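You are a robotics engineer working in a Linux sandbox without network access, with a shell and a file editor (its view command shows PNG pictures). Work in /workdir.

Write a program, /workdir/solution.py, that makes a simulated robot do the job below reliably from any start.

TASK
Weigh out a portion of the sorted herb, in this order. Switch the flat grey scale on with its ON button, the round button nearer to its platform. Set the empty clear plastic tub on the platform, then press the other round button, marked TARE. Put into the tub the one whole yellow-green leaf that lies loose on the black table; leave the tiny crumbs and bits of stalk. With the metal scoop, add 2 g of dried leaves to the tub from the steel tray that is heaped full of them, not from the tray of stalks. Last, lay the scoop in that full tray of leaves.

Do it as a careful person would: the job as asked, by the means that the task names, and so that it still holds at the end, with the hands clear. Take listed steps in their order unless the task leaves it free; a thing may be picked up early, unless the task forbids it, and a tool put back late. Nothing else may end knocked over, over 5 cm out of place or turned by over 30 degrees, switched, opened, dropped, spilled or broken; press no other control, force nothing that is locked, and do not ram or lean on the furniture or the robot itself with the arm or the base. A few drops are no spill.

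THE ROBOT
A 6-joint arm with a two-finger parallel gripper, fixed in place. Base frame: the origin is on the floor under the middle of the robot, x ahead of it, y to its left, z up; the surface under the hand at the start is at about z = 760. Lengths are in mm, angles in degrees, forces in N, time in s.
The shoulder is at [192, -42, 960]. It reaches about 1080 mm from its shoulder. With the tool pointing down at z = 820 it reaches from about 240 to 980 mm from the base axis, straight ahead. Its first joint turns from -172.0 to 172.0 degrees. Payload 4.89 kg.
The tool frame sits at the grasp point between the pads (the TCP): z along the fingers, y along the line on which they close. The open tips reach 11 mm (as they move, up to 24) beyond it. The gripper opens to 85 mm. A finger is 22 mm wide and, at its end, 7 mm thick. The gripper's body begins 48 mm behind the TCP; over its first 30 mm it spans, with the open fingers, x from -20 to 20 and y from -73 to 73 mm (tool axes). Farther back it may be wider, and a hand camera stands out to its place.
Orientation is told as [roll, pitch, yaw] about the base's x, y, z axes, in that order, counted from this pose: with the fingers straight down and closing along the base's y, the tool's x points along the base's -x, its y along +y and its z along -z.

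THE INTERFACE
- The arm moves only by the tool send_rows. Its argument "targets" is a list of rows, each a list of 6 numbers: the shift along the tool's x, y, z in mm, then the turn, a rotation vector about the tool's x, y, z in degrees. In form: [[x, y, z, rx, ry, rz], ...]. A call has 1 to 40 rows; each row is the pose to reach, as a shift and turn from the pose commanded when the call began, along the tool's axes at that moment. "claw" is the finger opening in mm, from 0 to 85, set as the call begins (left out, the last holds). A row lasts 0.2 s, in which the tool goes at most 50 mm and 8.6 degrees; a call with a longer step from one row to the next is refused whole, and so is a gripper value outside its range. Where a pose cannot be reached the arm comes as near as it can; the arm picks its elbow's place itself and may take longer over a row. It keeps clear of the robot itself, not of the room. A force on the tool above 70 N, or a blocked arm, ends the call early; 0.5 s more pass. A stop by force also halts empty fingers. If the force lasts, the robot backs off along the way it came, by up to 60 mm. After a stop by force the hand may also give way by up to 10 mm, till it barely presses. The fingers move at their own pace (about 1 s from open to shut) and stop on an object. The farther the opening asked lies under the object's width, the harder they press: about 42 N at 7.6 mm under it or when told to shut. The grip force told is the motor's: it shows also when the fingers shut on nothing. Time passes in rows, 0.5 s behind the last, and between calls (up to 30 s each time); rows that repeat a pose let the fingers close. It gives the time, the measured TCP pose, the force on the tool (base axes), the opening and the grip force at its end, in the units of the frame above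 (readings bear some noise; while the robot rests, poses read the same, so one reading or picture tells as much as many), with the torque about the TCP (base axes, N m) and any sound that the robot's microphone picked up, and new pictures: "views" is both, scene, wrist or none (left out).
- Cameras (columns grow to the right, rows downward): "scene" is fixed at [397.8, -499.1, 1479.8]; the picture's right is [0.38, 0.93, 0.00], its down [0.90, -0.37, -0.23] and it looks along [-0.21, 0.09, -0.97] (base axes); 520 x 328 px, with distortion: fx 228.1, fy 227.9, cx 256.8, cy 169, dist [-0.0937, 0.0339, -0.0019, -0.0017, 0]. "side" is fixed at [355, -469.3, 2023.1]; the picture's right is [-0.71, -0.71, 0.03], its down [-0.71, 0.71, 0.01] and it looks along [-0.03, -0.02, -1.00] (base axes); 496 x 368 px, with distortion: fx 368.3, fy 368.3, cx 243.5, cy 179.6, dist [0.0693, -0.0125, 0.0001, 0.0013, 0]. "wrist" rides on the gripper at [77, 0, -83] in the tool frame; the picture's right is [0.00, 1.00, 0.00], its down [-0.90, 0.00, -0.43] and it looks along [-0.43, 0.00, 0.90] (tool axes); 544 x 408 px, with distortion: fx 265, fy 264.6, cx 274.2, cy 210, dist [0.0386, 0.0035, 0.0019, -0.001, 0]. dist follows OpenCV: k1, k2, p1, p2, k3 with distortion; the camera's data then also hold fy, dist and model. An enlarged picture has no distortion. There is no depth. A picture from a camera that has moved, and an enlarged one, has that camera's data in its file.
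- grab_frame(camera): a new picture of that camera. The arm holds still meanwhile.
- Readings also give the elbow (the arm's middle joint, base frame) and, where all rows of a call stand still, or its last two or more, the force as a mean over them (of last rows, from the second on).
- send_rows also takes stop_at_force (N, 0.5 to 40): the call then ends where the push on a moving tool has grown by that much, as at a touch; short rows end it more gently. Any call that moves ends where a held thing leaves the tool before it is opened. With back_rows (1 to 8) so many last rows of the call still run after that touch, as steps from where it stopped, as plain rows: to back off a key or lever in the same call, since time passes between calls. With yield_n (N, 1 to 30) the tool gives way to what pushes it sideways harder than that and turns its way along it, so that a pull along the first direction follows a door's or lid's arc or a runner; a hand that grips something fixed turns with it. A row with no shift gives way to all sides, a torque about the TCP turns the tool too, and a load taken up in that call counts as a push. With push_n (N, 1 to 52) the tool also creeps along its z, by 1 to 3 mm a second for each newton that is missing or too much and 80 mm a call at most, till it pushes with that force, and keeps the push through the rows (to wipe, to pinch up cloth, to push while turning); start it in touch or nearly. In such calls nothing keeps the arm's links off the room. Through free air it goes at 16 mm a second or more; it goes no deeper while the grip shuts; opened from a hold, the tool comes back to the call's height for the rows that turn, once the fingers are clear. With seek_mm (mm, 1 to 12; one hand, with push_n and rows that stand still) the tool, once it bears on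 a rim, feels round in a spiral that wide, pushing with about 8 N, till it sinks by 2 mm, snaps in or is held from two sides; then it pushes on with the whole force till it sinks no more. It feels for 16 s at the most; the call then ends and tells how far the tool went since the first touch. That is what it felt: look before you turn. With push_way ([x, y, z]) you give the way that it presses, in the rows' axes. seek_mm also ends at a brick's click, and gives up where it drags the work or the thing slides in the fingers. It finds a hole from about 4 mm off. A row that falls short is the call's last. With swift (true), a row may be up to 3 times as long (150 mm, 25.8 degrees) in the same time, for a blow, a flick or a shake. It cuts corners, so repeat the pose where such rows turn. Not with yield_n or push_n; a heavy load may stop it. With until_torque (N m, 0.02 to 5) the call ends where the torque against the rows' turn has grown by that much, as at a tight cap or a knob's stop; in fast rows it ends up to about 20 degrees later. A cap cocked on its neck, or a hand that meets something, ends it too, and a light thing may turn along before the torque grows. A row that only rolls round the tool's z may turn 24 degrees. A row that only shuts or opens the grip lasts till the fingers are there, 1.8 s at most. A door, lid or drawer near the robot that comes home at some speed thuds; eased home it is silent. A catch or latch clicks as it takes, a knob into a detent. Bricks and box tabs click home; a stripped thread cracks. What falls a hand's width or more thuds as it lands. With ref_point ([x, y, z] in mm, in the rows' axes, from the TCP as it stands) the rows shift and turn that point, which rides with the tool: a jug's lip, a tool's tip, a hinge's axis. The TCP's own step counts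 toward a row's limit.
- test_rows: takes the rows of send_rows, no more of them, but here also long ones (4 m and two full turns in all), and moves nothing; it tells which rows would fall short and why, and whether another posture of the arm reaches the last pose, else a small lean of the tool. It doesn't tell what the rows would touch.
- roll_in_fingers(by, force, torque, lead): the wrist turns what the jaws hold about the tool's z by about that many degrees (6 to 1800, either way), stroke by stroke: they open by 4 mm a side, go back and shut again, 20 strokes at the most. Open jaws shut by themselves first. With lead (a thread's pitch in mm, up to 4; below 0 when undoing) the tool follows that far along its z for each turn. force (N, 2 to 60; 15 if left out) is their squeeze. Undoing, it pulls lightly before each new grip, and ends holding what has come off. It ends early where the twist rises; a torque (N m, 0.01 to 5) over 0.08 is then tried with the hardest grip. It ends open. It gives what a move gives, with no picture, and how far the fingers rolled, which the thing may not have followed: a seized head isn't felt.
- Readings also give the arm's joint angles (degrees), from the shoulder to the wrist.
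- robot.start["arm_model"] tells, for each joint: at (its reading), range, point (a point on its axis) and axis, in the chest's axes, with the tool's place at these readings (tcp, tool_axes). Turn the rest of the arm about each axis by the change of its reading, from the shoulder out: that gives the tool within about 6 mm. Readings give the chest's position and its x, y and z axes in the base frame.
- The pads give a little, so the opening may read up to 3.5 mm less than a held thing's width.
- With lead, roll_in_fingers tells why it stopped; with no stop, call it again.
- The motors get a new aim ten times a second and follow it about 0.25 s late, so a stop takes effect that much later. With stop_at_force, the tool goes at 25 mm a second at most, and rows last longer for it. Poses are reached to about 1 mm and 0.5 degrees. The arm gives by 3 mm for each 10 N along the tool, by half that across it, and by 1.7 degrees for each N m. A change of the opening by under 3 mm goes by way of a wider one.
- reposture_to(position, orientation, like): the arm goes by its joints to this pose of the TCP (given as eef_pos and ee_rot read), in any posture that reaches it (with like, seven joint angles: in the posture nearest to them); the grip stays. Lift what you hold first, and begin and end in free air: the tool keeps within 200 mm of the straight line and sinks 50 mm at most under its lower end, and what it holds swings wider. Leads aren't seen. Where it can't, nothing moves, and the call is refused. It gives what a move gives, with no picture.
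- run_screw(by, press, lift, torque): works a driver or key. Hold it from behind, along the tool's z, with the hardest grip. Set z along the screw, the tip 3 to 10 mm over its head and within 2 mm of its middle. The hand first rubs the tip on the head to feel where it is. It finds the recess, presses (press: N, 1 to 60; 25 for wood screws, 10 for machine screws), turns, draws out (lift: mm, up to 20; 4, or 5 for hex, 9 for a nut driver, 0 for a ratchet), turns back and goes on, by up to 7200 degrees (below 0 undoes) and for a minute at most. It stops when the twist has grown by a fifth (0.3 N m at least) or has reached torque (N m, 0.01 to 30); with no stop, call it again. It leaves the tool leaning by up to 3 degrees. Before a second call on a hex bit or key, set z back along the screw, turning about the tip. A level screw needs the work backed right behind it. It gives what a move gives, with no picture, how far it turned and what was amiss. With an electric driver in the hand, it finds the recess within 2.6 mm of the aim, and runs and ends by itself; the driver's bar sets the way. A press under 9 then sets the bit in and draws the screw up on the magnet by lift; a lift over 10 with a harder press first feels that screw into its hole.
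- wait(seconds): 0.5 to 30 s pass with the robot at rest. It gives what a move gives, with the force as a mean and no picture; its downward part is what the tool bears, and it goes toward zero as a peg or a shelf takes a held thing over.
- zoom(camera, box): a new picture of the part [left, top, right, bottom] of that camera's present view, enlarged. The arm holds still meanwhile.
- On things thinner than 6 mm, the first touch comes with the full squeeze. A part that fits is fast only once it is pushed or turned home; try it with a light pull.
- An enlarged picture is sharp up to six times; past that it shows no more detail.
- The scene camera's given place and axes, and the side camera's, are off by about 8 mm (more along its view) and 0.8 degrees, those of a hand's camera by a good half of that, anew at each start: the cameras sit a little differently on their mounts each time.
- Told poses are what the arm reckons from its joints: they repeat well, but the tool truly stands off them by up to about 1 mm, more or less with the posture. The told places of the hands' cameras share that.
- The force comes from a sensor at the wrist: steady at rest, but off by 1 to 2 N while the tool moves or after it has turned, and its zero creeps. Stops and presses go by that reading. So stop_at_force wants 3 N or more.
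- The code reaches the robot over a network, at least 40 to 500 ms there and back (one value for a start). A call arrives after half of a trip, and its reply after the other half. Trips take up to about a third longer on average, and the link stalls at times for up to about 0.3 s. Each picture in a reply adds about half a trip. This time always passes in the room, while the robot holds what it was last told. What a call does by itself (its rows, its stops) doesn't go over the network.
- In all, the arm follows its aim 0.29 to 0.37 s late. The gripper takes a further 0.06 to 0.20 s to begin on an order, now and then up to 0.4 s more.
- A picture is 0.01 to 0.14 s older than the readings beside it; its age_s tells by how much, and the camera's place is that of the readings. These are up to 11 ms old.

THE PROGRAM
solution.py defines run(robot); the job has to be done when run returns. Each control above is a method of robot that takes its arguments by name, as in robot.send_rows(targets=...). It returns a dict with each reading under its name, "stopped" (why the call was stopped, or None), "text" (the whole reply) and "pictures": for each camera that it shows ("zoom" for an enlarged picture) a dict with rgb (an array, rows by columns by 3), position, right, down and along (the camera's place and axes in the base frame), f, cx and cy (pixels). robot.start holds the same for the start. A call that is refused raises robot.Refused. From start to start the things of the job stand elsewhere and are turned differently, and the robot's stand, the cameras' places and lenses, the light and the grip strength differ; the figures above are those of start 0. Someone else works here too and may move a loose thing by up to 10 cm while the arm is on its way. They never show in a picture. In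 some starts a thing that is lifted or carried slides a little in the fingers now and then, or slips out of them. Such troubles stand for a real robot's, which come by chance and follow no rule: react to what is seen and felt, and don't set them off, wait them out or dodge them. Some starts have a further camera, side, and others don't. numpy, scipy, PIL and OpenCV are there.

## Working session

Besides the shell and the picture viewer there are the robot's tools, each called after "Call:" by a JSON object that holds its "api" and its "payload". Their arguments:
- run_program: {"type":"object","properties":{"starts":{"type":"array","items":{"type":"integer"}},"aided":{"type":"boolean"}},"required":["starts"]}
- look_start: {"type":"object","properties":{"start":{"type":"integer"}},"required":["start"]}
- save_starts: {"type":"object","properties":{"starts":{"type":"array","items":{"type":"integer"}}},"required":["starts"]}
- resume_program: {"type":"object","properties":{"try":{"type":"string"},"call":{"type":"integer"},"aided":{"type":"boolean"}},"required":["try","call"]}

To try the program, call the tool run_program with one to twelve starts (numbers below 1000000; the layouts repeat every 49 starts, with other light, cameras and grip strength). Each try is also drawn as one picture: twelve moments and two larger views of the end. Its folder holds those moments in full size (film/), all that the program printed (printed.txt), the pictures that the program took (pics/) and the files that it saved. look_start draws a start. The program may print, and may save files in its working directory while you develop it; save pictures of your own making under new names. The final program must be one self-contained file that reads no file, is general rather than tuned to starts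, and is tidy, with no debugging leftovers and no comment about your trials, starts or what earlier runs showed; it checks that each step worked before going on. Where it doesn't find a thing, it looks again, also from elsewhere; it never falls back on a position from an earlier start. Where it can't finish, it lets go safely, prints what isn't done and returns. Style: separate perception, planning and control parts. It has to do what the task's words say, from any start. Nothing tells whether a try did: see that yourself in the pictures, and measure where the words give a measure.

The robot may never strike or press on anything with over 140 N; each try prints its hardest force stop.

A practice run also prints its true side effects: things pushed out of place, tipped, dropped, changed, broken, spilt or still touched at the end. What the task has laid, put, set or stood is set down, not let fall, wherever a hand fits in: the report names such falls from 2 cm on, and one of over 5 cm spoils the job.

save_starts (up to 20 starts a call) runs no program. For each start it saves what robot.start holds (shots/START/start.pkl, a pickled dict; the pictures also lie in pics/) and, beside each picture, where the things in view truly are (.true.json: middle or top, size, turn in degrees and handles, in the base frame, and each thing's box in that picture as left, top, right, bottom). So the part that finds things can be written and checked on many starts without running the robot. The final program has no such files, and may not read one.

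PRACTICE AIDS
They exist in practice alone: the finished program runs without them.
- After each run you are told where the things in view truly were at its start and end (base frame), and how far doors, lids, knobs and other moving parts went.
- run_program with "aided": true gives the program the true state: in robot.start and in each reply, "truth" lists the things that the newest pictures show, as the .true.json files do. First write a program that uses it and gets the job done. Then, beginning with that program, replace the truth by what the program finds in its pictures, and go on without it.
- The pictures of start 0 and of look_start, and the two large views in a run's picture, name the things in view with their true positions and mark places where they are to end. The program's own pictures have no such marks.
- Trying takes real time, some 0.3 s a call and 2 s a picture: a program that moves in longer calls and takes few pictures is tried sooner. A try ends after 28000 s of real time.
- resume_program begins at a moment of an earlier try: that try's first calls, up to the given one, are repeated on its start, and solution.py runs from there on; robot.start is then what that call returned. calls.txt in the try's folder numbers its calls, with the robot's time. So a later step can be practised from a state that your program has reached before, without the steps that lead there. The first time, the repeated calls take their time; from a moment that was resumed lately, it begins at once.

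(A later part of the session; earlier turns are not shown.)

```bash
cd /workdir && wc -l src/*.py && cat src/d_planning.py
```

```text
  114 src/a_geometry.py
  274 src/b_vision.py
  300 src/c_things.py
  456 src/d_planning.py
  174 src/e_control.py
  620 src/f_job.py
   15 src/g_run.py
 1953 total


# ======================================================================================================
# Planning
# ======================================================================================================

def twist_between(begin, end):
    """The turn about the vertical from one pose to another, the short way round."""
    quaternion = Rotation.from_matrix(end.axes @ begin.axes.T).as_quat()
    return wrap(2 * np.degrees(np.arctan2(quaternion[2], quaternion[3])))


def glide(begin, end, speed=45.0, spin=8.0, pivot=(0, 0, 0), long_way=False, ease=False):
    """Poses after `begin` up to `end`, `speed` mm and `spin` degrees apart; the tool's `pivot` goes straight."""
    twist = twist_between(begin, end)
    swing = Rotation.from_matrix(turn("z", -twist) @ end.axes @ begin.axes.T).as_rotvec()
    if long_way:
        twist -= np.copysign(360.0, twist)
    first, last = begin.at(pivot), end.at(pivot)
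    angle = np.hypot(twist, np.degrees(np.linalg.norm(swing)))
    way = np.linalg.norm(last - first) + np.radians(angle) * np.linalg.norm(pivot)
    count = max(1, int(np.ceil(max(way / speed, angle / spin) * (np.pi / 2 if ease else 1))))
    parts = np.arange(1, count + 1) / count
    poses = []
    for part in (1 - np.cos(np.pi * parts)) / 2 if ease else parts:
        axes = turn("z", twist * part) @ Rotation.from_rotvec(swing * part).as_matrix() @ begin.axes
        poses.append(Pose(first + (last - first) * part - axes @ pivot, axes))
    return poses


def sketch(begin, end, long_way=False):
    """A way in few poses, enough to test it."""
    return glide(begin, end, speed=250, spin=35, long_way=long_way)


def viewpoints(point, heading, distance):
    """Tool poses from which the hand's camera sees a point above the fingers, the most wanted first."""
    sight = turn("y", -12.5) @ UP
    for swerve in (0, 30, -30, 60, -60):
        for lean in (12.5, 0, -12, -25):
            axes = tool_axes(heading + swerve, lean)
            yield Pose(point - axes @ (sight * distance + LENS_IN_TOOL), axes)


@dataclass
class Block:
    """The room that a thing takes up above the table, in its own frame; with a wall it is open inside."""
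    place: Place
    x: tuple
    y: tuple
    height: float
    rounding: float = 10.0
    wall: float = np.inf
    taper: float = 0.0

    def beside(self, points):
        """How far points lie outside the footprint."""
        local = Place(self.place.x, self.place.y, yaw=self.place.yaw).local(points)
        beyond = np.abs(local[..., :2] - [np.mean(self.x), np.mean(self.y)])
        beyond -= np.array([np.ptp(self.x), np.ptp(self.y)]) / 2 - self.rounding
        return np.linalg.norm(np.maximum(beyond, 0), axis=-1) + np.minimum(beyond.max(axis=-1), 0) - self.rounding

    def gaps(self, points):
        above = points[..., 2] - TABLE_Z - self.height
        beside = self.beside(points) - self.taper * np.minimum(above, 0)
        return np.maximum.reduce([beside, -beside - self.wall, above])


def clearance(points, blocks):
    return min((float(block.gaps(points).min()) for block in blocks), default=np.inf)


def room_round(point, blocks):
    return min(float(block.beside(point)) for block in blocks)


def scale_block(scale):
    return Block(scale, (-148, 85), (-83, 83), PLATFORM_HEIGHT)


def tub_block(tub):
    return Block(tub, (-74, 74), (-94, 94), tub.z - TABLE_Z + TUB_HEIGHT, 24, wall=7, taper=0.3)


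def tray_block(tray):
    return Block(tray, (-160, 160), (-113, 113), 45, 30, wall=17)


def scoop_blocks(scoop):
    return [Block(scoop, (0, 102), (-30, 30), 35), Block(scoop, (-67, 0), (-11, 11), 33)]


def hand_points(opening):
    """Points on the outside of the gripper and its camera, in the tool frame."""
    half = opening / 2
    depths, thick = (-200, -100, -71, -27, 2, 24), (50, 45, 20, 17, 11, 11)
    wide = (50, 50, 71, half + 33, half + 15, half + 7)
    rings = [box_corners(np.interp(z, depths, thick) * np.linspace(-1, 1, 3),
                         np.interp(z, depths, wide) * np.linspace(-1, 1, 9), (z,)) for z in range(24, -201, -8)]
    return np.vstack(rings + [box_corners((50, 75, 100), (-30, 0, 30), (-68, -105))])


class Jaws(NamedTuple):
    """Openings of the fingers: to get round a thing, to squeeze it, and between which it is held well."""
    wide: float
    asked: float
    least: float
    most: float


ON_TUB_WALL = Jaws(38, 0, 2, 14)
ACROSS_LEAF, ALONG_LEAF = Jaws(43, 20, 24.7, 28), Jaws(62, 40, 42.2, 46)
SHUT = Jaws(0, 0, 0, 0)
ON_HANDLE, ON_BOWL = Jaws(34, 0, 12, 24), Jaws(78, 0, 50, 66)


def above_table(pose, jaws, gap):
    """The pose, raised where need be so that the closed fingers keep a gap to the table."""
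    half = jaws.least / 2 + 7
    tips = pose.at(box_corners((-11, 11), (-half, half), (finger_reach(jaws.least),)))
    return pose.shifted(UP * max(TABLE_Z + gap - tips[:, 2].min(), 0))


@dataclass
class Grasp:
    """How to take a thing, and where to carry it. The hand may be stopped `spare` mm short of the pose."""
    pose: Pose
    jaws: Jaws
    back: np.ndarray
    onward: list
    cost: float = 0.0
    spare: float = 0.0

    def backed(self, distance):
        return self.pose.shifted(self.back * distance)

    @property
    def overhead(self):
        return Pose(self.pose.position + UP * 150, tool_axes(heading_of(self.pose.axes[:, 0])))

    @property
    def path(self):
        """The whole way, with a turn to either side that keeps it off the ends of the wrist's range."""
        turned = [Pose(self.pose.position, turn("z", angle) @ self.pose.axes) for angle in (-7, 7)]
        return [self.overhead, self.backed(110)] + turned + self.onward

    def is_like(self, pose):
        return np.linalg.norm(self.pose.position - pose.position) < 14 and angle_between(self.pose.axes, pose.axes) < 14

    def following(self, old, new):
        """The same grasp on a thing that has been seen a little off its old place."""
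        change = Place(*new.origin, new.yaw).pose @ Place(*old.origin, old.yaw).pose.inverse
        return replace(self, pose=change @ self.pose, back=change.axes @ self.back)


def cheapest_first(grasps):
    return sorted(grasps, key=lambda grasp: grasp.cost)


def tub_grasps(tub, scale):
    """Pinches of a wall of the tub, each with the way to the platform; walls toward the robot come first."""
    grasps = []
    for wall in (0, 90, 180, 270):
        grip = toward(wall) * (TUB_HALF[wall // 90 % 2] - 3.3) + UP * TUB_HEIGHT
        for side in (-1, 1):
            hold = Pose(grip, tool_axes(wall + 90 * side, 0, 13 * side))
            pose = tub.pose @ hold
            for yaw in (scale.yaw, scale.yaw + 180):
                goal = Place(scale.x, scale.y, TABLE_Z + PLATFORM_HEIGHT, yaw).pose @ hold
                above = goal.shifted(UP * 22)
                lifted = Pose(np.r_[pose.position[:2], max(above.position[2], pose.position[2] + 25)], pose.axes)
                cost = (scale.local(pose.position)[0] + 0.3 * scale.local(goal.position)[0]
                        + 0.4 * abs(wrap(yaw - tub.yaw)) + 20 * (wall % 180 > 0) + 5 * side)
                onward = [lifted] + sketch(lifted, above) + [goal]
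                grasps.append(Grasp(pose, ON_TUB_WALL, -pose.axes[:, 2], onward, cost))
    return cheapest_first(grasps)


def free_spot(scale):
    """Open table beside the scale, where the scoop can be turned round or laid down."""
    return Place(*scale.at([-50, 280, 0])[:2], TABLE_Z + SCOOP_DEPTH, scale.yaw + 90)


def leaf_pinches():
    """Each pinch is (jaws, skew, lean, offset, cost). A slanting one turns the leaf and grips it or drives it on."""
    for lean, offset in product((0, 8, -8, 15, -15), (0, 4, -4, 8, -8)):
        cost = 0.25 * lean ** 2 + 3 * abs(offset)
        for skew in (0, 12, -12):
            yield ACROSS_LEAF, skew, lean, offset, cost + abs(skew)
        for skew in (0, 8, -8):
            yield ALONG_LEAF, 90 + skew, lean, offset, cost + 45 + 2 * abs(skew)
        for skew in (25, -25, 40, -40, 55, -55, 70, -70):
            span = np.hypot(LEAF_WIDTH * np.cos(np.radians(skew)), LEAF_LENGTH * np.sin(np.radians(skew)))
            yield ACROSS_LEAF._replace(wide=span + 16, most=46), skew, lean, offset, cost + 60 + abs(skew)


def leaf_grasps(leaf, tub, blocks, failed):
    """Pinches of the leaf, each with the way into the tub. Those like a `failed` pose come later, and so do
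    those that would squeeze the leaf toward the tub."""
    outward = toward(heading_of(leaf.origin - tub.origin)) * (tub_block(tub).beside(leaf.origin) < 50)
    over_rim = tub.z - TABLE_Z + TUB_HEIGHT + 7
    grasps = []
    for (jaws, skew, lean, offset, cost), about in product(leaf_pinches(), (0, 180)):
        heading = leaf.yaw + about + skew
        axes, spot = tool_axes(heading, lean), leaf.origin + toward(heading) * offset
        pose = above_table(Pose(spot - axes @ [-0.35 * lean, 0, 22], axes), jaws, 3)
        room = clearance(pose.at(hand_points(jaws.wide)), blocks)
        if room <= 1:
            continue
        across = (tub.at([0, -22, 0]) - spot) * [1, 1, 0]
        onward = [pose.shifted(25 * outward + UP * 12), pose.shifted(25 * outward + UP * over_rim),
                  pose.shifted(across + UP * over_rim), pose.shifted(across + UP * (over_rim - 43))]
        cost += (12 * max(0, 5 - room) + 4 * max(0, (spot - leaf.origin) @ outward)
                 + 0.05 * abs(wrap(heading - tub.yaw - 150))
                 + 50 * sum(abs(wrap(twist_between(pose, other), 180)) < 14 for other in failed))
        grasps.append(Grasp(pose, jaws, -axes[:, 2], onward, cost))
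    return cheapest_first(grasps)[:40]


def is_hemmed_in(leaf, grasps, blocks):
    """Whether the leaf lies so close to other things that only awkward pinches are left."""
    return room_round(leaf.origin, blocks) < 45 and not (grasps and grasps[0].cost < 70)


def leaf_strokes(leaf, blocks):
    """Ways for the shut fingertips to draw the leaf into the open: each is (above, just over it, the stroke)."""
    headings = sorted(range(0, 360, 20), key=lambda heading: -room_round(leaf.origin + toward(heading) * 50, blocks))
    for heading, offset, lean, side in product(headings[:4], (-5, 0, 5), (0, 12, 24), (1, -1)):
        axes, stroke = tool_axes(heading + 90 - 90 * side, -side * lean), toward(heading) * 40
        tip = axes @ [side * min(0.6 * lean, 10), 0, finger_reach(0)]
        pose = above_table(Pose(leaf.origin + toward(heading) * offset - tip, axes), SHUT, 3)
        if min(clearance(pose.shifted(part * stroke).at(hand_points(0)), blocks) for part in (0, 0.5, 1)) > 4:
            yield pose.shifted(-100 * axes[:, 2]), pose.shifted(UP * 9), stroke


WORKING_LEAN = 42.0
WORKING_GRIP = Pose(np.array([21.0, 0.0, 0.0]), tool_axes(0, WORKING_LEAN))
FIT_TO_DIG, FIT_TO_POUR = 1.0, 1.6


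def handle_grip(scoop, lean, skew, tilt, raised):
    """The tool's pose on the scoop's handle, just behind the back plate."""
    behind = 5 + 23.5 * abs(np.sin(np.radians(lean))) + 11 * np.cos(np.radians(lean))
    frame = turn("ZYX", [scoop.yaw + skew, scoop.pitch, tilt])
    spot = scoop.at([-behind, 0, SCOOP_NECK[2]]) + (6 + raised) * frame[:, 2]
    return above_table(Pose(spot, frame @ tool_axes(0, lean)), ON_HANDLE, 2)


def bowl_grip(scoop, along, about):
    """The tool's pose straight over the two rims of the scoop's bowl."""
    frame = turn("ZYX", [scoop.yaw, scoop.pitch, wrap(scoop.roll, 180)])
    return above_table(Pose(scoop.at([along, 0, 0]) + 7 * frame[:, 2], frame @ tool_axes(about)), ON_BOWL, 4)


def working_grip(scoop, skew=0.0):
    """The tool's pose square on the rims at the back of the bowl, leaning along the handle, which lies under it."""
    frame = turn("ZYX", [scoop.yaw + skew, scoop.pitch, np.clip(wrap(scoop.roll), -15, 15)])
    return above_table(Pose(scoop.origin, frame) @ WORKING_GRIP, ON_BOWL, 1.5)


def scoop_grips(scoop):
    """Each grip is (pose, jaws, cost). Only the working grip, which costs least, can dig."""
    if abs(wrap(scoop.roll)) < 23 and -22 < scoop.pitch < 10:
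        for skew in (0, 5, -5):
            yield working_grip(scoop, skew), ON_BOWL, 4 * abs(skew)
    for skew, raised in product((0, 6, -6, 12, -12), (0, 6, 12)):
        for lean, tilt, cost in ((0, 0, 200), (0, 20, 250), (0, -20, 250), (-20, 0, 300)):
            yield handle_grip(scoop, lean, skew, tilt, raised), ON_HANDLE, cost + 3 * abs(skew) + 12 * raised
    if abs(wrap(scoop.roll, 180)) < 45:
        for (along, cost), about in product(((24, 0), (40, 20), (10, 30)), (0, 180)):
            yield bowl_grip(scoop, along, about), ON_BOWL, (330 if is_upturned(scoop) else 150) + cost + about / 4


def scoop_grasps(scoop, scale, blocks):
    """Grips on the scoop, each with the way to open table: the one to work with, else one to move it first."""
    def stays_over_bench(pose):
        wrist = pose.at([0, 0, -300])
        from_scale = np.linalg.norm(scale.local(wrist)[:2])
        return from_scale < max(460, scoop.distance(scale) + 60) and np.hypot(*wrist[:2]) > 300

    solids = [replace(block, wall=np.inf) for block in blocks]
    grasps = []
    for pose, jaws, cost in scoop_grips(scoop):
        room = clearance(pose.at(hand_points(jaws.wide)), blocks)
        if room <= 0:
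            continue
        flat = replace(scoop, pitch=0, roll=0)
        parked = free_spot(scale).pose @ flat.pose.inverse @ pose
        held = np.vstack([(pose.inverse @ scoop.pose).at(SCOOP_POINTS), hand_points(jaws.most)])
        for long_way in (False, True):
            for lift in (25, 50, 85):
                lifted = pose.shifted(UP * lift)
                above = parked.shifted(UP * (lift + max(pose.position[2] - parked.position[2], 0)))
                way = glide(lifted, above, 30, 12, long_way=long_way)
                if lift == 85 or min(clearance(step.at(held), solids) for step in [lifted] + way) > 12:
                    break
            if all(stays_over_bench(step) for step in [lifted] + way):
                grasps.append(Grasp(pose, jaws, UP, [lifted] + sketch(lifted, above, long_way),
                                    cost + 30 * max(0, 7 - room) + 10 * long_way, spare=11))
    return cheapest_first(grasps)


def rolling_over(scale):
    """From an upright grip on the handle: the hand rolls so far that an upturned scoop tips onto its bowl."""
    spot = scale.at([-130, 260, 0])
    rolled = tool_axes(scale.yaw + 90, 0, 75)
    return [Pose(spot + UP * 110, tool_axes(scale.yaw + 90)), Pose(spot + UP * 110, rolled),
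            Pose(spot + UP * 56, rolled)]


def points_ahead(hold):
    """Whether the scoop points away from the hand's camera side and is right side up, as in the working grip."""
    return angle_between(hold.axes, WORKING_GRIP.inverse.axes) < 70


def strayed(hold):
    """How far the scoop sits from the working grip, as a share of the slide or turn with which it can still dig."""
    spin = Rotation.from_matrix(WORKING_GRIP.axes @ hold.axes).as_rotvec(degrees=True)
    slide = hold.inverse.position - WORKING_GRIP.position
    return float(np.abs(np.r_[spin / (14, 13, 8), slide / (14, 8, 9)]).max())


class Scooping:
    """Ways for the tool that holds the scoop, told by where the scoop's lip is and how far it points down."""

    DIG_PITCH = 34.0
    DIG_HEADING, EMPTY_HEADING = 70.0, 165.0
    POUR_HEADINGS = (115.0, 130.0, 100.0)
    LEAN_RANGE = (-72.0, 50.0)

    def __init__(self, hold):
        self.lip = hold.at(SCOOP_LIP)
        self.lean = float(np.degrees(np.arctan2(hold.axes[2, 0], hold.axes[0, 0])))

    def pose(self, frame, lip, pitch, heading):
        axes = tool_axes(frame.yaw + heading, np.clip(self.lean - pitch, *self.LEAN_RANGE))
        return Pose(frame.at(lip) - axes @ self.lip, axes)

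    def through(self, begin, frame, *legs):
        """Each leg is (lip, pitch, heading, mm a row)."""
        poses = [begin]
        for lip, pitch, heading, speed in legs:
            poses += glide(poses[-1], self.pose(frame, lip, pitch, heading), speed, min(7.0, 1.5 + speed / 4),
                           self.lip, ease=speed > 30)
        return poses[1:]

    def over_tray(self, begin, tray, side=0):
        """To the place above the heap; from low down, first straight up to above the tray's rim."""
        lip = tray.local(begin.at(self.lip))
        rising = [(np.r_[lip[:2], 75], -5, heading_of(begin.axes[:, 0]) - tray.yaw, 20)] * bool(lip[2] < 60)
        return self.through(begin, tray, *rising, ([-50 + 15 * side, 30, 105], -5, self.DIG_HEADING, 25))

    def dig(self, begin, tray, spot, height):
        """Slices along the blade down to `height` at a spot of the heap, and comes up with the bowl level.

        Leaves that are pressed under the lip, or pushed far by it, stay hooked on it.
        """
        def leg(along, level, pitch, speed):
            return np.r_[spot, level] + toward(self.DIG_HEADING) * along, pitch, self.DIG_HEADING, speed

        entry = -4 - (46 - height) / np.tan(np.radians(self.DIG_PITCH))
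        return self.through(begin, tray, leg(entry, 80, 22, 30), leg(entry, 46, self.DIG_PITCH, 20),
                            leg(-4, height, self.DIG_PITCH, 6), leg(0, height, self.DIG_PITCH - 3, 7),
                            leg(8, 55, 0, 6), ([-50, 35, 100], -15, self.DIG_HEADING, 20))

    def empty(self, begin, tray):
        """Tips the bowl out over the heap, with the hand swung toward the robot and away from the tall jar."""
        return self.through(begin, tray, ([-50, -25, 70], self.lean - 5, 80, 22),
                            ([-50, -25, 65], self.lean + 25, self.EMPTY_HEADING, 22),
                            ([-40, -25, 69], 120, self.EMPTY_HEADING, 22))

    def come_up(self, begin, tray):
        return self.through(begin, tray, ([-50, -25, 65], self.lean + 25, self.EMPTY_HEADING, 22),
                            ([-50, -25, 70], self.lean - 5, 80, 22))

    def hover(self, begin, scale, speed):
        """Level over the tub, where the camera sees the display beside the scoop."""
        return self.through(begin, scale, ([0, 15, 115], -3, 88, speed))

    def tip_out(self, begin, scale, heading):
        """Tips the bowl past upright, with its lip just over the middle of the tub."""
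        return self.through(begin, scale, ([0, 12, 88], 35, heading, 22), ([0, 7, 72], 65, heading, 22),
                            ([0, 0, 72], 112, heading, 22))

    def tip_back(self, begin, scale, heading):
        return self.through(begin, scale, ([0, 0, 88], 60, heading, 25))

    def park(self, begin, scale):
        """Up clear of things, then over to the free spot and down to just above the table."""
        here, spot = scale.local(begin.at(self.lip)), np.array([-50, 380, 42])
        height = here[2] if np.linalg.norm(here[:2] - spot[:2]) < 60 else max(here[2], 110)
        rising = glide(begin, begin.shifted(UP * (height - here[2])), 20)
        return rising + self.through(rising[-1], scale, (np.r_[spot[:2], height], 0, 90, 25), (spot, 0, 90, 15))

    def lay(self, begin, tray):
        """Level over the heap, with the handle and the fingers inside the tray's rim."""
        return self.through(begin, tray, ([55, 42, 105], 0, 30, 35), ([55, 42, 48], 0, 30, 20))


# A scoop that tilts in the fingers sinks at its back and keeps its lip in place, so digs go by the grip as taken.
DIGGING = Scooping(WORKING_GRIP.inverse)


def shaking(pose, size):
    """To and fro along the level line in which the scoop points."""
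    offset = toward(heading_of(pose.axes[:, 1]) + 90) * size
    return [pose.shifted(offset * sign) for sign in (1, -1, 1, -1, 1, -1, 0)]


def thickest_spot(points, avoid):
    """Where points lie closest together, at least a hand's pinch away from a spot if that can be."""
    points = points[::7]
    if not len(points):
        raise StepFailed("no leaves were seen in the tub")
    apart = np.linalg.norm(points[:, None] - points, axis=2)
    clear = np.linalg.norm(points - avoid, axis=1).clip(max=42)
    return points[np.argmax((apart < 13).sum(axis=1) + 10 * clear)]


def pinch_in_tub(tub, spot):
    """The tool's pose just over the tub's floor for a pinch at a spot; the fingers close along the tub."""
    x, y = np.clip(tub.local(spot)[:2], (-42, -32), (42, 32))
    return Pose(tub.at([x, y, 36]), tool_axes(tub.yaw + 180))


class Portion:
    """Tells how much may still be added, from the area that each load of leaves has covered on the scoop.

    The display rounds to whole grams and shows anything under two as zero, so it hides how near the goal is.
    """

    GRAMS = 2
    WHOLE_LEAF_MASS = 0.15
    LEAST_LOAD_PER_GRAM, SMALL_LOAD = 1050.0, 420.0

    def __init__(self):
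        self.most_in_tub = self.WHOLE_LEAF_MASS

    def add(self, load):
        self.most_in_tub += load / self.LEAST_LOAD_PER_GRAM

    def note(self, shown):
        self.most_in_tub = float(np.clip(self.most_in_tub, shown - 0.5, max(shown, 1) + 0.5))

    @property
    def largest_load(self):
        return (self.GRAMS + 0.42 - self.most_in_tub) * self.LEAST_LOAD_PER_GRAM

    @property
    def has_room(self):
        return self.largest_load > self.SMALL_LOAD


def dig_height(load):
    """The height of the lip with which a dig takes up somewhat less than a load."""
    return float(np.interp(load, (0, 500, 950, 1500, 2100), (27, 21, 16, 12, 8)))
```

```bash
cd /workdir && cat src/f_job.py
```

```text
# ======================================================================================================
# The job
# ======================================================================================================

TRIES = 8
MOST_LOADS = 16
MOST_SECONDS = 2400
BENCH = ([-90, -250, 0], [-90, 90, 0], [-90, 380, 0], [-90, -450, 0], [60, 200, 0])
DIG_SPOTS = ([-55, 45], [-5, 45], [-95, 45], [-30, 30], [-75, 30], [20, 35])


class Bench:
    """What is known of the things on the table, and the looks that keep it up to date."""

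    def __init__(self, eye):
        self.eye = eye
        self.scale = self.tub = self.leaf = self.scoop = self.grey = None
        self.trays = []
        self.scoop_astray = False

    @property
    def tray(self):
        return self.trays[0]

    def blocks(self, with_tub=True):
        tub = [tub_block(self.tub)] if self.tub and with_tub else []
        return [scale_block(self.scale)] + [tray_block(tray) for tray in self.trays] + tub

    def taken(self, point):
        return room_round(point, self.blocks()) < 0

    def survey(self, start):
        if not any(self.study_scale(guess) for guess in self.scale_guesses(start)):
            raise StepFailed("the scale was not found")
        self.seek_trays()

    def scale_guesses(self, start):
        """Places at which the scale may be: from the first pictures, then from looking round with the hand."""
        arm = self.eye.arm
        views = [View(picture) for name, picture in start["pictures"].items() if name != "wrist"] + [self.eye.view()]
        guesses = best_first(filter(None, (find_scale(view, view.on_table(), 750) for view in views)))
        arm.rise_clear(TABLE_Z + 360, guesses[0].origin if guesses else views[0].on_table().origin)
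        lookout = arm.pose
        yield from guesses
        for heading in (180, 120, 60, 0, 240, 300):
            arm.rise_to(lookout.position[2])
            if arm.travel(Pose(lookout.position, tool_axes(heading, -15)), views="wrist"):
                view = self.eye.view()
                yield from filter(None, [find_scale(view, view.on_table(), 500, z=10)])

    def study_scale(self, scale):
        """Looks at the scale from three sides, which also shows how the hand's camera sits on its mount."""
        views, sightings = [], []
        for heading, distance in ((180, 450), (270, 320), (180, 320), (90, 320), (90, 230)):
            view = self.eye.look_at(np.r_[scale.at([-31, 0, 0])[:2], TABLE_Z], scale.yaw + heading, distance)
            found = view and find_scale(view, scale, 130, z=10)
            if found and found.distance(scale) > 40:
                views, sightings = [], []
            if found:
                views, sightings, scale = views + [view], sightings + [found], found
            elif not views:
                return False
        mount, scale = calibrate(views, sightings)
        if len(views) < 3 or scale.score < 0.5:
            return False
        self.eye.mount, self.scale, self.grey = mount, scale, platform_colour(views, scale)
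        return True

    def seek_trays(self):
        for spot, heading in (([170, 200, 0], 180), ([170, 300, 0], 150), ([170, 0, 0], 180), ([0, 0, 0], 180)):
            view = self.eye.look_at(self.scale.at(spot), self.scale.yaw + heading, 470)
            trays = find_trays(view, self.grey) if view else []
            if trays and trays[0].score > 0.7:
                self.trays = [tray.turned_like(self.scale) for tray in trays]
                return
        raise StepFailed("the tray of leaves was not found")

    def sweep(self):
        for heading in (180, 130, 230):
            for spot in BENCH:
                view = self.eye.look_at(self.scale.at(spot), self.scale.yaw + heading, 480, claw=85)
                if view:
                    yield view

    def seek(self, name, find, last):
        """Finds a thing from close above: where it was last seen, else anywhere on the bench."""
        def confirmed(place):
            outward = toward(heading_of(place.origin - self.scale.origin))
            for heading, aside in ((180, 0), (130, 0), (180, 110)):
                spot = np.r_[place.origin[:2], TABLE_Z] + outward * aside
                view = self.eye.look_at(spot, self.scale.yaw + heading, 320, claw=85)
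                found = view and find(view, place, 170)
                if found:
                    return found
            return None

        place = last and confirmed(last)
        if place:
            return place
        for view in self.sweep():
            place = find(view, view.on_table(), 350)
            place = place and confirmed(place)
            if place:
                return place
        raise StepFailed(f"the {name} was not found")

    def find_leaf(self, view, near, reach):
        leaf = find_leaf(view, near, reach, self.grey)
        return leaf if leaf and room_round(leaf.origin, self.blocks(with_tub=False)) > 0 else None

    def find_scoop(self, view, near, reach):
        return find_scoop(view, near, reach, self.taken)

    def study_scoop(self, near):
        """Looks from three sides for what is most like the scoop near a place, however it lies there."""
        for half, reach in ((190, 170), (125, 70)):
            spot, views = np.r_[near.at([20, 0, 0])[:2], TABLE_Z + 30], []
            for heading, side in ((180, 180), (120, 60), (120, 300)):
                view = self.eye.look_at(spot + toward(self.scale.yaw + side) * 45, self.scale.yaw + heading, 330,
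                                        claw=85)
                if view:
                    views.append(self.eye.enlarged(view, spot, half).dim_plants(self.grey))
            near = find_fallen_scoop(views, near, reach) if views else None
            if near is None:
                return None
        return near

    def seek_scoop(self, last):
        """Finds the scoop; one that has fallen or been tipped over need not lie flat on the table."""
        if not self.scoop_astray:
            with suppress(StepFailed):
                self.scoop = self.seek("scoop", self.find_scoop, last)
                return self.scoop
        spots = ([0, 0, 0], [100, 200, 0], [220, 290, 0], [-80, 280, 0], [0, -190, 0], [230, 40, 0], [-200, 80, 0])
        places = sorted((Place(*self.scale.at(spot)) for spot in spots), key=(last or self.scale).distance)
        likely = []
        for near in [last] * bool(last) + places:
            likely += filter(None, [self.study_scoop(near)])
            if accepted(likely, 0.48):
                break
        scoop = accepted(likely, 0.42)
        if scoop is None:
            raise StepFailed("the scoop was not found")
        self.scoop, self.scoop_astray = scoop, not lies_flat(scoop) or self.taken(scoop.origin)
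        return scoop

    def follow_scoop(self, view, near, reach):
        seen = None if self.scoop_astray else self.find_scoop(view, near, reach)
        return seen or accepted([refine([view.dim_plants(self.grey)], scoop_outline(near), near, (5, 3, 2, 1.5))], 0.4)

    def check_scale(self, view):
        if not display_in_place(view, self.scale):
            self.scale = self.seek("scale", find_scale, self.scale)
            raise Mishap("the scale was not where it had been")

    def tub_is_on_platform(self):
        offset = self.scale.local(self.tub.origin)
        return (np.abs(offset[:2]).max() < 10 and abs(offset[2] - PLATFORM_HEIGHT) < 6
                and abs(wrap(self.tub.yaw - self.scale.yaw, 180)) < 7)

    def herb_in_tub(self):
        view = self.eye.look_at(self.tub.origin, self.scale.yaw + 90, 280, claw=85)
        if view is None:
            raise StepFailed("the tub is out of reach")
        return herb_in_tub(self.eye.enlarged(view, self.tub.origin, 110), self.tub, self.grey)

    def reading_in(self, view):
        return read_display(self.eye.enlarged(view, self.scale.at(DISPLAY_MIDDLE), 62), self.scale)

    def reading(self, view=None):
        """What the display shows, in the given view if that can be, else from right above it."""
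        for heading in (None, 90, 140, 200):
            if heading:
                view = self.eye.look_at(self.scale.at(DISPLAY_MIDDLE), self.scale.yaw + heading, 300)
                if view and not display_in_place(view, self.scale):
                    self.scale = find_scale(view, self.scale, 130) or self.scale
            shown = self.reading_in(view) if view else None
            if shown is not None:
                return shown
        raise StepFailed("the display could not be read")


class Job:
    """The steps of the job. Each ends only when it has been seen to hold."""

    def __init__(self, robot):
        self.start = robot.start
        self.arm = Arm(robot)
        self.eye = Eye(self.arm)
        self.bench = Bench(self.eye)
        self.portion = Portion()
        self.hold = self.leaf_in_tub = None
        self.seat = 0.0
        self.vain_grips = []
        self.digs = 0

    @property
    def steps(self):
        return (("finding the scale and the trays", self.survey),
                ("switching the scale on", self.switch_on),
                ("setting the tub on the platform", self.place_tub),
                ("taring", self.tare),
                ("putting the whole leaf into the tub", self.add_leaf),
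                ("adding 2 g of dried leaves", self.add_herb),
                ("laying the scoop in the tray", self.lay_scoop),
                ("checking the portion at the end", self.check_portion))

    # ---- handling --------------------------------------------------------------------------------------

    def rounds(self, count):
        """Counts off tries, as long as the job has not run far over its time."""
        for number in range(count):
            if self.arm.reply["time_s"] > MOST_SECONDS:
                raise StepFailed("the job has taken too long")
            yield number

    def attempt(self, action, tries=TRIES):
        """Repeats an action until it reports that it has been done."""
        reason = "it did not hold"
        for _ in self.rounds(tries):
            try:
                if action():
                    return
            except Mishap as mishap:
                reason = str(mishap)
                self.let_go()
        raise StepFailed(reason)

    def let_go(self):
        """Sets down what the hand may hold and takes the hand up and clear."""
        with suppress(Mishap):
            if self.arm.holding and self.hold and points_ahead(self.hold):
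                self.arm.follow(self.scooping.park(self.arm.pose, self.bench.scale))
        with suppress(Mishap):
            if self.arm.holding:
                self.arm.touch(UP * (TABLE_Z - self.arm.pose.position[2]), 3, speed=4)
        self.release(max(self.arm.width + 14, 30))
        self.arm.rise_to(TABLE_Z + 150, speed=20)

    def take_hold(self, jaws, name):
        if not jaws.least < self.arm.grip(jaws.asked) < jaws.most:
            self.vain_grips.append(self.arm.pose)
            raise Mishap(f"the fingers did not get a good hold of the {name}")
        self.arm.holding = True

    def release(self, opening):
        if self.hold:
            self.bench.scoop = Place.of(self.arm.pose @ self.hold)
            self.bench.scoop_astray |= not self.arm.holding
        self.arm.holding, self.hold = False, None
        self.arm.grip(min(opening, 85))

    def close_in(self, name, find, place, plan, seek):
        """Brings the open fingers round a thing, watching it all the way. Returns the grasp and its place."""
        unseen = 0
        for _ in self.rounds(TRIES):
            self.arm.rise_to(TABLE_Z + 120, speed=25)
            grasps = sorted(plan(place), key=lambda grasp: sum(map(grasp.is_like, self.vain_grips)) // 2)
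            grasp = next((grasp for grasp in grasps if self.arm.travel(*grasp.path, claw=grasp.jaws.wide)), None)
            if grasp is None:
                raise StepFailed(f"there is no way to grip the {name}")
            for distance, leeway, swerve in ((110, 8, 8), (45, 4, 8), (0, 4, 20)):
                guard = {} if distance > 100 else dict(speed=10, stop_at_force=5)
                arrived = (self.arm.move(grasp.backed(distance), views="wrist", **guard)
                           or np.linalg.norm(self.arm.pose.position - grasp.pose.position) < grasp.spare)
                seen = find(self.eye.view(), place, 130)
                if not arrived:
                    self.vain_grips.append(grasp.pose)
                    break
                if seen and seen.distance(place) < leeway and abs(wrap(seen.yaw - place.yaw)) < swerve:
                    grasp, place = grasp.following(place, seen), seen
                elif seen or unseen < 2:
                    break
            else:
                return grasp, place
            self.arm.move(grasp.backed(110), speed=20)
            seen = seek(seen or place)
            unseen, place = (unseen + 1 if seen.distance(place) < 4 else 0), seen
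        raise Mishap(f"the fingers did not get round the {name}")

    def approach(self, name, find, place, plan):
        return self.close_in(name, find, place, plan, lambda last: self.bench.seek(name, find, last))

    def press(self, button):
        """Presses a button of the scale with shut fingers; returns the view from above it afterwards."""
        def over(height):
            return Pose(self.bench.scale.at(button) + UP * (24 + height), tool_axes(self.bench.scale.yaw + 90))

        self.arm.rise_to(TABLE_Z + 120)
        if not self.arm.travel(over(100), claw=0, views="wrist"):
            raise StepFailed("the button is out of reach")
        self.bench.check_scale(self.eye.view())
        self.arm.move(over(12), speed=25, views="wrist")
        self.bench.check_scale(self.eye.view())
        self.arm.touch(-UP * 19, 6)
        self.arm.move(over(100), speed=25, views="wrist")
        return self.eye.view()

    # ---- the scale, the tub and the leaf ---------------------------------------------------------------

    def survey(self):
        self.bench.survey(self.start)

    def switch_on(self):
        def once():
            if self.bench.reading() != BLANK:
                return True
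            view = self.press(ON_BUTTON)
            self.arm.pause(1.0)
            return self.bench.reading(view) != BLANK

        self.attempt(once)

    def place_tub(self):
        bench = self.bench

        def once():
            bench.tub = bench.seek("tub", find_tub, bench.tub)
            if bench.tub_is_on_platform():
                bench.tub = bench.tub.turned_like(bench.scale)
                return True
            grasp, bench.tub = self.approach("tub", find_tub, bench.tub, lambda tub: tub_grasps(tub, bench.scale))
            self.take_hold(grasp.jaws, "tub")
            self.arm.move(grasp.onward[0], speed=15)
            self.arm.move(*grasp.onward[1:-1], speed=25, spin=6)
            bench.tub = Place(bench.scale.x, bench.scale.y, yaw=bench.scale.yaw)
            self.arm.touch(-UP * 28, 3)
            self.release(30)
            self.arm.shift(-self.arm.pose.axes[:, 2] * 70, speed=15)
            return False

        self.attempt(once)

    def tare(self):
        def once():
            view = self.press(TARE_BUTTON)
            for _ in range(3):
                self.arm.pause(1.0)
                if self.bench.reading(view) == 0:
                    return True
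                view = self.eye.view()
            return False

        if self.bench.reading() in (BLANK, 0):
            raise StepFailed("the scale does not show the tub's weight")
        self.attempt(once)

    def draw_leaf_out(self, blocks):
        """Lays the fingertips on the leaf and draws it away from other things; False if there is no way."""
        self.arm.rise_to(TABLE_Z + 120, speed=25)
        for above, over, stroke in leaf_strokes(self.bench.leaf, blocks):
            if self.arm.travel(above, over, over.shifted(stroke), claw=0):
                if self.arm.move(over, speed=10, stop_at_force=4):
                    self.arm.touch(-UP * 14, 3)
                    self.arm.wipe(stroke, 3)
                self.arm.shift(above.position - over.position, speed=20)
                return True
        return False

    def seek_free_leaf(self, plan, blocks):
        """Finds the leaf, and first draws it into the open if it is hemmed in."""
        bench = self.bench
        for strokes_left in reversed(range(5)):
            bench.leaf = bench.seek("leaf", bench.find_leaf, bench.leaf)
            if not (strokes_left and is_hemmed_in(bench.leaf, plan(bench.leaf), blocks) and self.draw_leaf_out(blocks)):
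                return

    def add_leaf(self):
        bench, failed = self.bench, []

        def blocks():
            return bench.blocks() + scoop_blocks(bench.scoop)

        def plan(leaf):
            return leaf_grasps(leaf, bench.tub, blocks(), failed)

        def once():
            if failed:
                self.place_tub()
                covered = bench.herb_in_tub()
                if len(covered) > 300:
                    self.leaf_in_tub = bench.tub.local(covered.mean(axis=0))
                    return True
            self.seek_free_leaf(plan, blocks())
            grasp, bench.leaf = self.approach("leaf", bench.find_leaf, bench.leaf, plan)
            failed.append(grasp.pose)
            self.arm.touch(-UP * 12, 4)
            self.arm.shift(UP * (2 if grasp.jaws == ALONG_LEAF else 3))
            swung_round = grasp.jaws == ALONG_LEAF and self.arm.grip(ALONG_LEAF.asked) < ALONG_LEAF.least
            self.take_hold(ACROSS_LEAF._replace(most=46) if swung_round else grasp.jaws, "leaf")
            self.arm.move(*grasp.onward[:2], speed=15)
            self.arm.move(*grasp.onward[2:], speed=20)
            self.arm.touch(-UP * 10, 3)
            self.release(self.arm.width + 10)
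            self.arm.shift(grasp.back * 70, speed=20)
            return False

        bench.scoop = bench.seek("scoop", bench.find_scoop, bench.scoop)
        self.attempt(once, 2 * TRIES)

    # ---- the scoop -------------------------------------------------------------------------------------

    @property
    def scooping(self):
        return Scooping(self.hold)

    def take_scoop(self):
        """Takes the scoop in the working grip and leaves it over the free spot."""
        bench = self.bench

        def plan(scoop):
            return scoop_grasps(scoop, bench.scale, bench.blocks())

        def once():
            grasp, scoop = self.close_in("scoop", bench.follow_scoop, bench.seek_scoop(bench.scoop), plan,
                                         bench.seek_scoop)
            self.hold = self.arm.pose.inverse @ scoop.pose
            self.take_hold(grasp.jaws, "scoop")
            self.arm.move(grasp.onward[0], speed=12)
            if tray_block(bench.tray).beside(scoop.at(SCOOP_LIP)) < -20:
                self.shake(12)
            self.arm.move(*grasp.onward[1:], speed=25, spin=7, views="wrist")
            if strayed(self.hold) < 2:
                self.watch_scoop()
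                if self.seat < FIT_TO_DIG:
                    return True
            if grasp.jaws == ON_HANDLE and is_upturned(scoop):
                self.turn_scoop_over()
            self.let_go()
            return False

        if self.hold is None:
            self.attempt(once)

    def turn_scoop_over(self):
        upright, rolled, low = rolling_over(self.bench.scale)
        self.arm.move(upright, rolled, low, speed=20, spin=6)
        self.release(40)
        self.arm.shift(toward(self.bench.scale.yaw) * 40, speed=8)
        self.arm.move(rolled.shifted(toward(self.bench.scale.yaw) * 40), upright.shifted(UP * 30), speed=20)

    def watch_scoop(self):
        """Follows how the scoop sits in the fingers, and how far that is from the working grip."""
        if self.arm.width < ON_BOWL.least - 10:
            self.arm.lose_hold()
        seen = scoop_in_hand(self.eye.view(), WORKING_GRIP.inverse)
        self.hold, self.seat = (seen, strayed(seen)) if seen else (self.hold, np.inf)

    def view_past_scoop(self):
        view = self.eye.view()
        view.hide((view.tool @ self.hold).at(SCOOP_POINTS))
        return view

    def measure_load(self):
        """The area of the leaves on the scoop, from two places over the tray."""
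        views = []
        for side in (-1, 1):
            self.arm.follow(self.scooping.over_tray(self.arm.pose, self.bench.tray, side), views="wrist")
            views.append(self.eye.view())
        self.watch_scoop()
        return load_area(views, self.hold, self.bench.grey)

    def shake(self, size):
        self.arm.follow(shaking(self.arm.pose, size), swift=True)

    def reach_tray(self):
        """Takes the scoop over the tray of leaves. Returns the area of the leaves that cling to it."""
        self.take_scoop()
        clinging = self.measure_load()
        if has_moved(self.view_past_scoop(), TRAY, self.bench.tray):
            self.let_go()
            self.bench.seek_trays()
            raise Mishap("the tray was not where it had been")
        return clinging

    def empty_scoop(self):
        """Tips the scoop out over the heap. Returns the area of the leaves that still cling to it."""
        self.arm.follow(self.scooping.empty(self.arm.pose, self.bench.tray))
        self.shake(12)
        self.arm.follow(self.scooping.come_up(self.arm.pose, self.bench.tray))
        return self.measure_load()

    def load_scoop(self, most, needed):
        """Digs up leaves that cover at most `most`, besides those that cling to the scoop already.

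        Returns the area of all that is on the scoop then, or None if no dig gave a fitting load.
        A load that is not `needed` gets fewer digs, and no new grip on the scoop.
        """
        clinging, aim = self.reach_tray(), min(most, 1500)
        if clinging > most:
            clinging = self.empty_scoop()
        for _ in range(TRIES if needed else TRIES // 2):
            if self.seat > FIT_TO_DIG:
                if not needed:
                    break
                self.let_go()
                clinging = self.reach_tray()
            spot = DIG_SPOTS[self.digs % len(DIG_SPOTS)]
            self.digs += 1
            self.arm.follow(DIGGING.dig(self.arm.pose, self.bench.tray, spot, dig_height(aim)))
            self.shake(15)
            load = self.measure_load()
            if load - clinging < min(most / 3, 400):
                aim += 300
            elif load - clinging > most:
                clinging, aim = self.empty_scoop(), 0.7 * min(aim, most)
            elif self.seat > FIT_TO_POUR:
                clinging = self.empty_scoop()
            else:
                return load
        return None

    def hover(self, speed):
        """Holds the scoop over the tub and sees that the tub is in its place."""
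        self.arm.follow(self.scooping.hover(self.arm.pose, self.bench.scale, speed), views="wrist")
        self.watch_scoop()
        if refine([self.view_past_scoop()], TUB, self.bench.tub, (4, 3, 2, 1.5), x=3, y=3, yaw=2).score < 0.42:
            raise Mishap("the tub was not where it had been")

    def pouring_way(self):
        """The first heading at which the arm can tip the scoop and shake it, and the way there."""
        for heading in Scooping.POUR_HEADINGS:
            way = self.scooping.tip_out(self.arm.pose, self.bench.scale, heading)
            if self.arm.can_follow(way[::-3][::-1] + shaking(way[-1], 16)[:2]):
                return heading, way
        raise StepFailed("the arm cannot tip the scoop over the tub")

    def pour(self, load):
        """Carries the load to the tub and tips it in. Returns what the display then shows, if it can be read."""
        self.hover(35)
        heading, way = self.pouring_way()
        self.portion.add(load)
        self.arm.follow(way)
        self.shake(10)
        self.arm.follow(self.scooping.tip_back(self.arm.pose, self.bench.scale, heading))
        self.hover(25)
        view = self.eye.view()
        self.portion.add(-min(load, load_area([view], self.hold, self.bench.grey)))
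        return self.bench.reading_in(view)

    def weigh(self):
        """Reads the display with a free hand, once the tub stands alone on the platform."""
        bench = self.bench
        if bench.scoop_astray:
            scoop = bench.seek_scoop(bench.scoop)
            if scale_block(bench.scale).beside(scoop.at(SCOOP_POINTS)).min() < 20:
                self.take_scoop()
        self.let_go()
        self.place_tub()
        shown = bench.reading()
        if shown == BLANK:
            raise StepFailed("the scale has gone off")
        return shown

    def take_back(self):
        """Pinches a few dried leaves out of the tub, away from the whole leaf, and returns them to the tray."""
        bench = self.bench
        spot = thickest_spot(bench.herb_in_tub(), bench.tub.at(self.leaf_in_tub))
        pinch = pinch_in_tub(bench.tub, spot)
        above = pinch.shifted(UP * 55)
        over_tray = Pose(bench.tray.at([-70, 0, 115]), pinch.axes)
        if not self.arm.travel(above, pinch, above, over_tray, claw=32):
            raise StepFailed("the leaves in the tub are out of reach")
        self.arm.move(pinch, speed=15, stop_at_force=3)
        self.arm.touch(-UP * 16, 3)
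        self.arm.shift(UP * 4)
        self.arm.grip(0)
        self.arm.move(above, speed=15)
        self.arm.move(over_tray, over_tray.shifted(-UP * 50), speed=25)
        self.release(30)
        self.arm.rise_to(TABLE_Z + 150, speed=20)

    def add_herb(self):
        """Adds loads till the display shows the portion, then a little more if it may only just show it."""
        portion = self.portion

        def once():
            shown = 0 if self.digs == 0 and not self.bench.scoop_astray else None
            for _ in self.rounds(MOST_LOADS):
                if shown is None or shown == BLANK or shown > portion.GRAMS:
                    shown = self.weigh()
                portion.note(shown)
                if shown > portion.GRAMS:
                    self.take_back()
                    continue
                if shown == portion.GRAMS and not portion.has_room:
                    return True
                load = self.load_scoop(portion.largest_load, needed=shown < portion.GRAMS)
                if load is None and shown == portion.GRAMS:
                    return True
                if load is None:
                    raise Mishap("the scoop took up no fitting load")
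                shown = self.pour(load)
            return False

        self.attempt(once, 2 * TRIES)

    def lay_scoop(self):
        bench = self.bench

        def once():
            self.reach_tray()
            if self.seat > FIT_TO_POUR:
                raise Mishap("the scoop has slid in the fingers")
            self.arm.follow(self.scooping.lay(self.arm.pose, bench.tray))
            self.arm.touch(-UP * 32, 4, speed=4)
            self.release(self.arm.width + 14)
            bench.scoop_astray = True
            self.arm.shift(UP * 110, speed=15)
            return tray_block(bench.tray).beside(bench.seek_scoop(bench.scoop).at(SCOOP_POINTS)).max() < 0

        self.attempt(once)

    def check_portion(self):
        self.bench.tub = self.bench.seek("tub", find_tub, self.bench.tub)
        shown = self.bench.reading()
        if not self.bench.tub_is_on_platform() or shown != Portion.GRAMS:
            raise StepFailed(f"the display shows {shown} g" if shown != Portion.GRAMS else "the tub has shifted")
```

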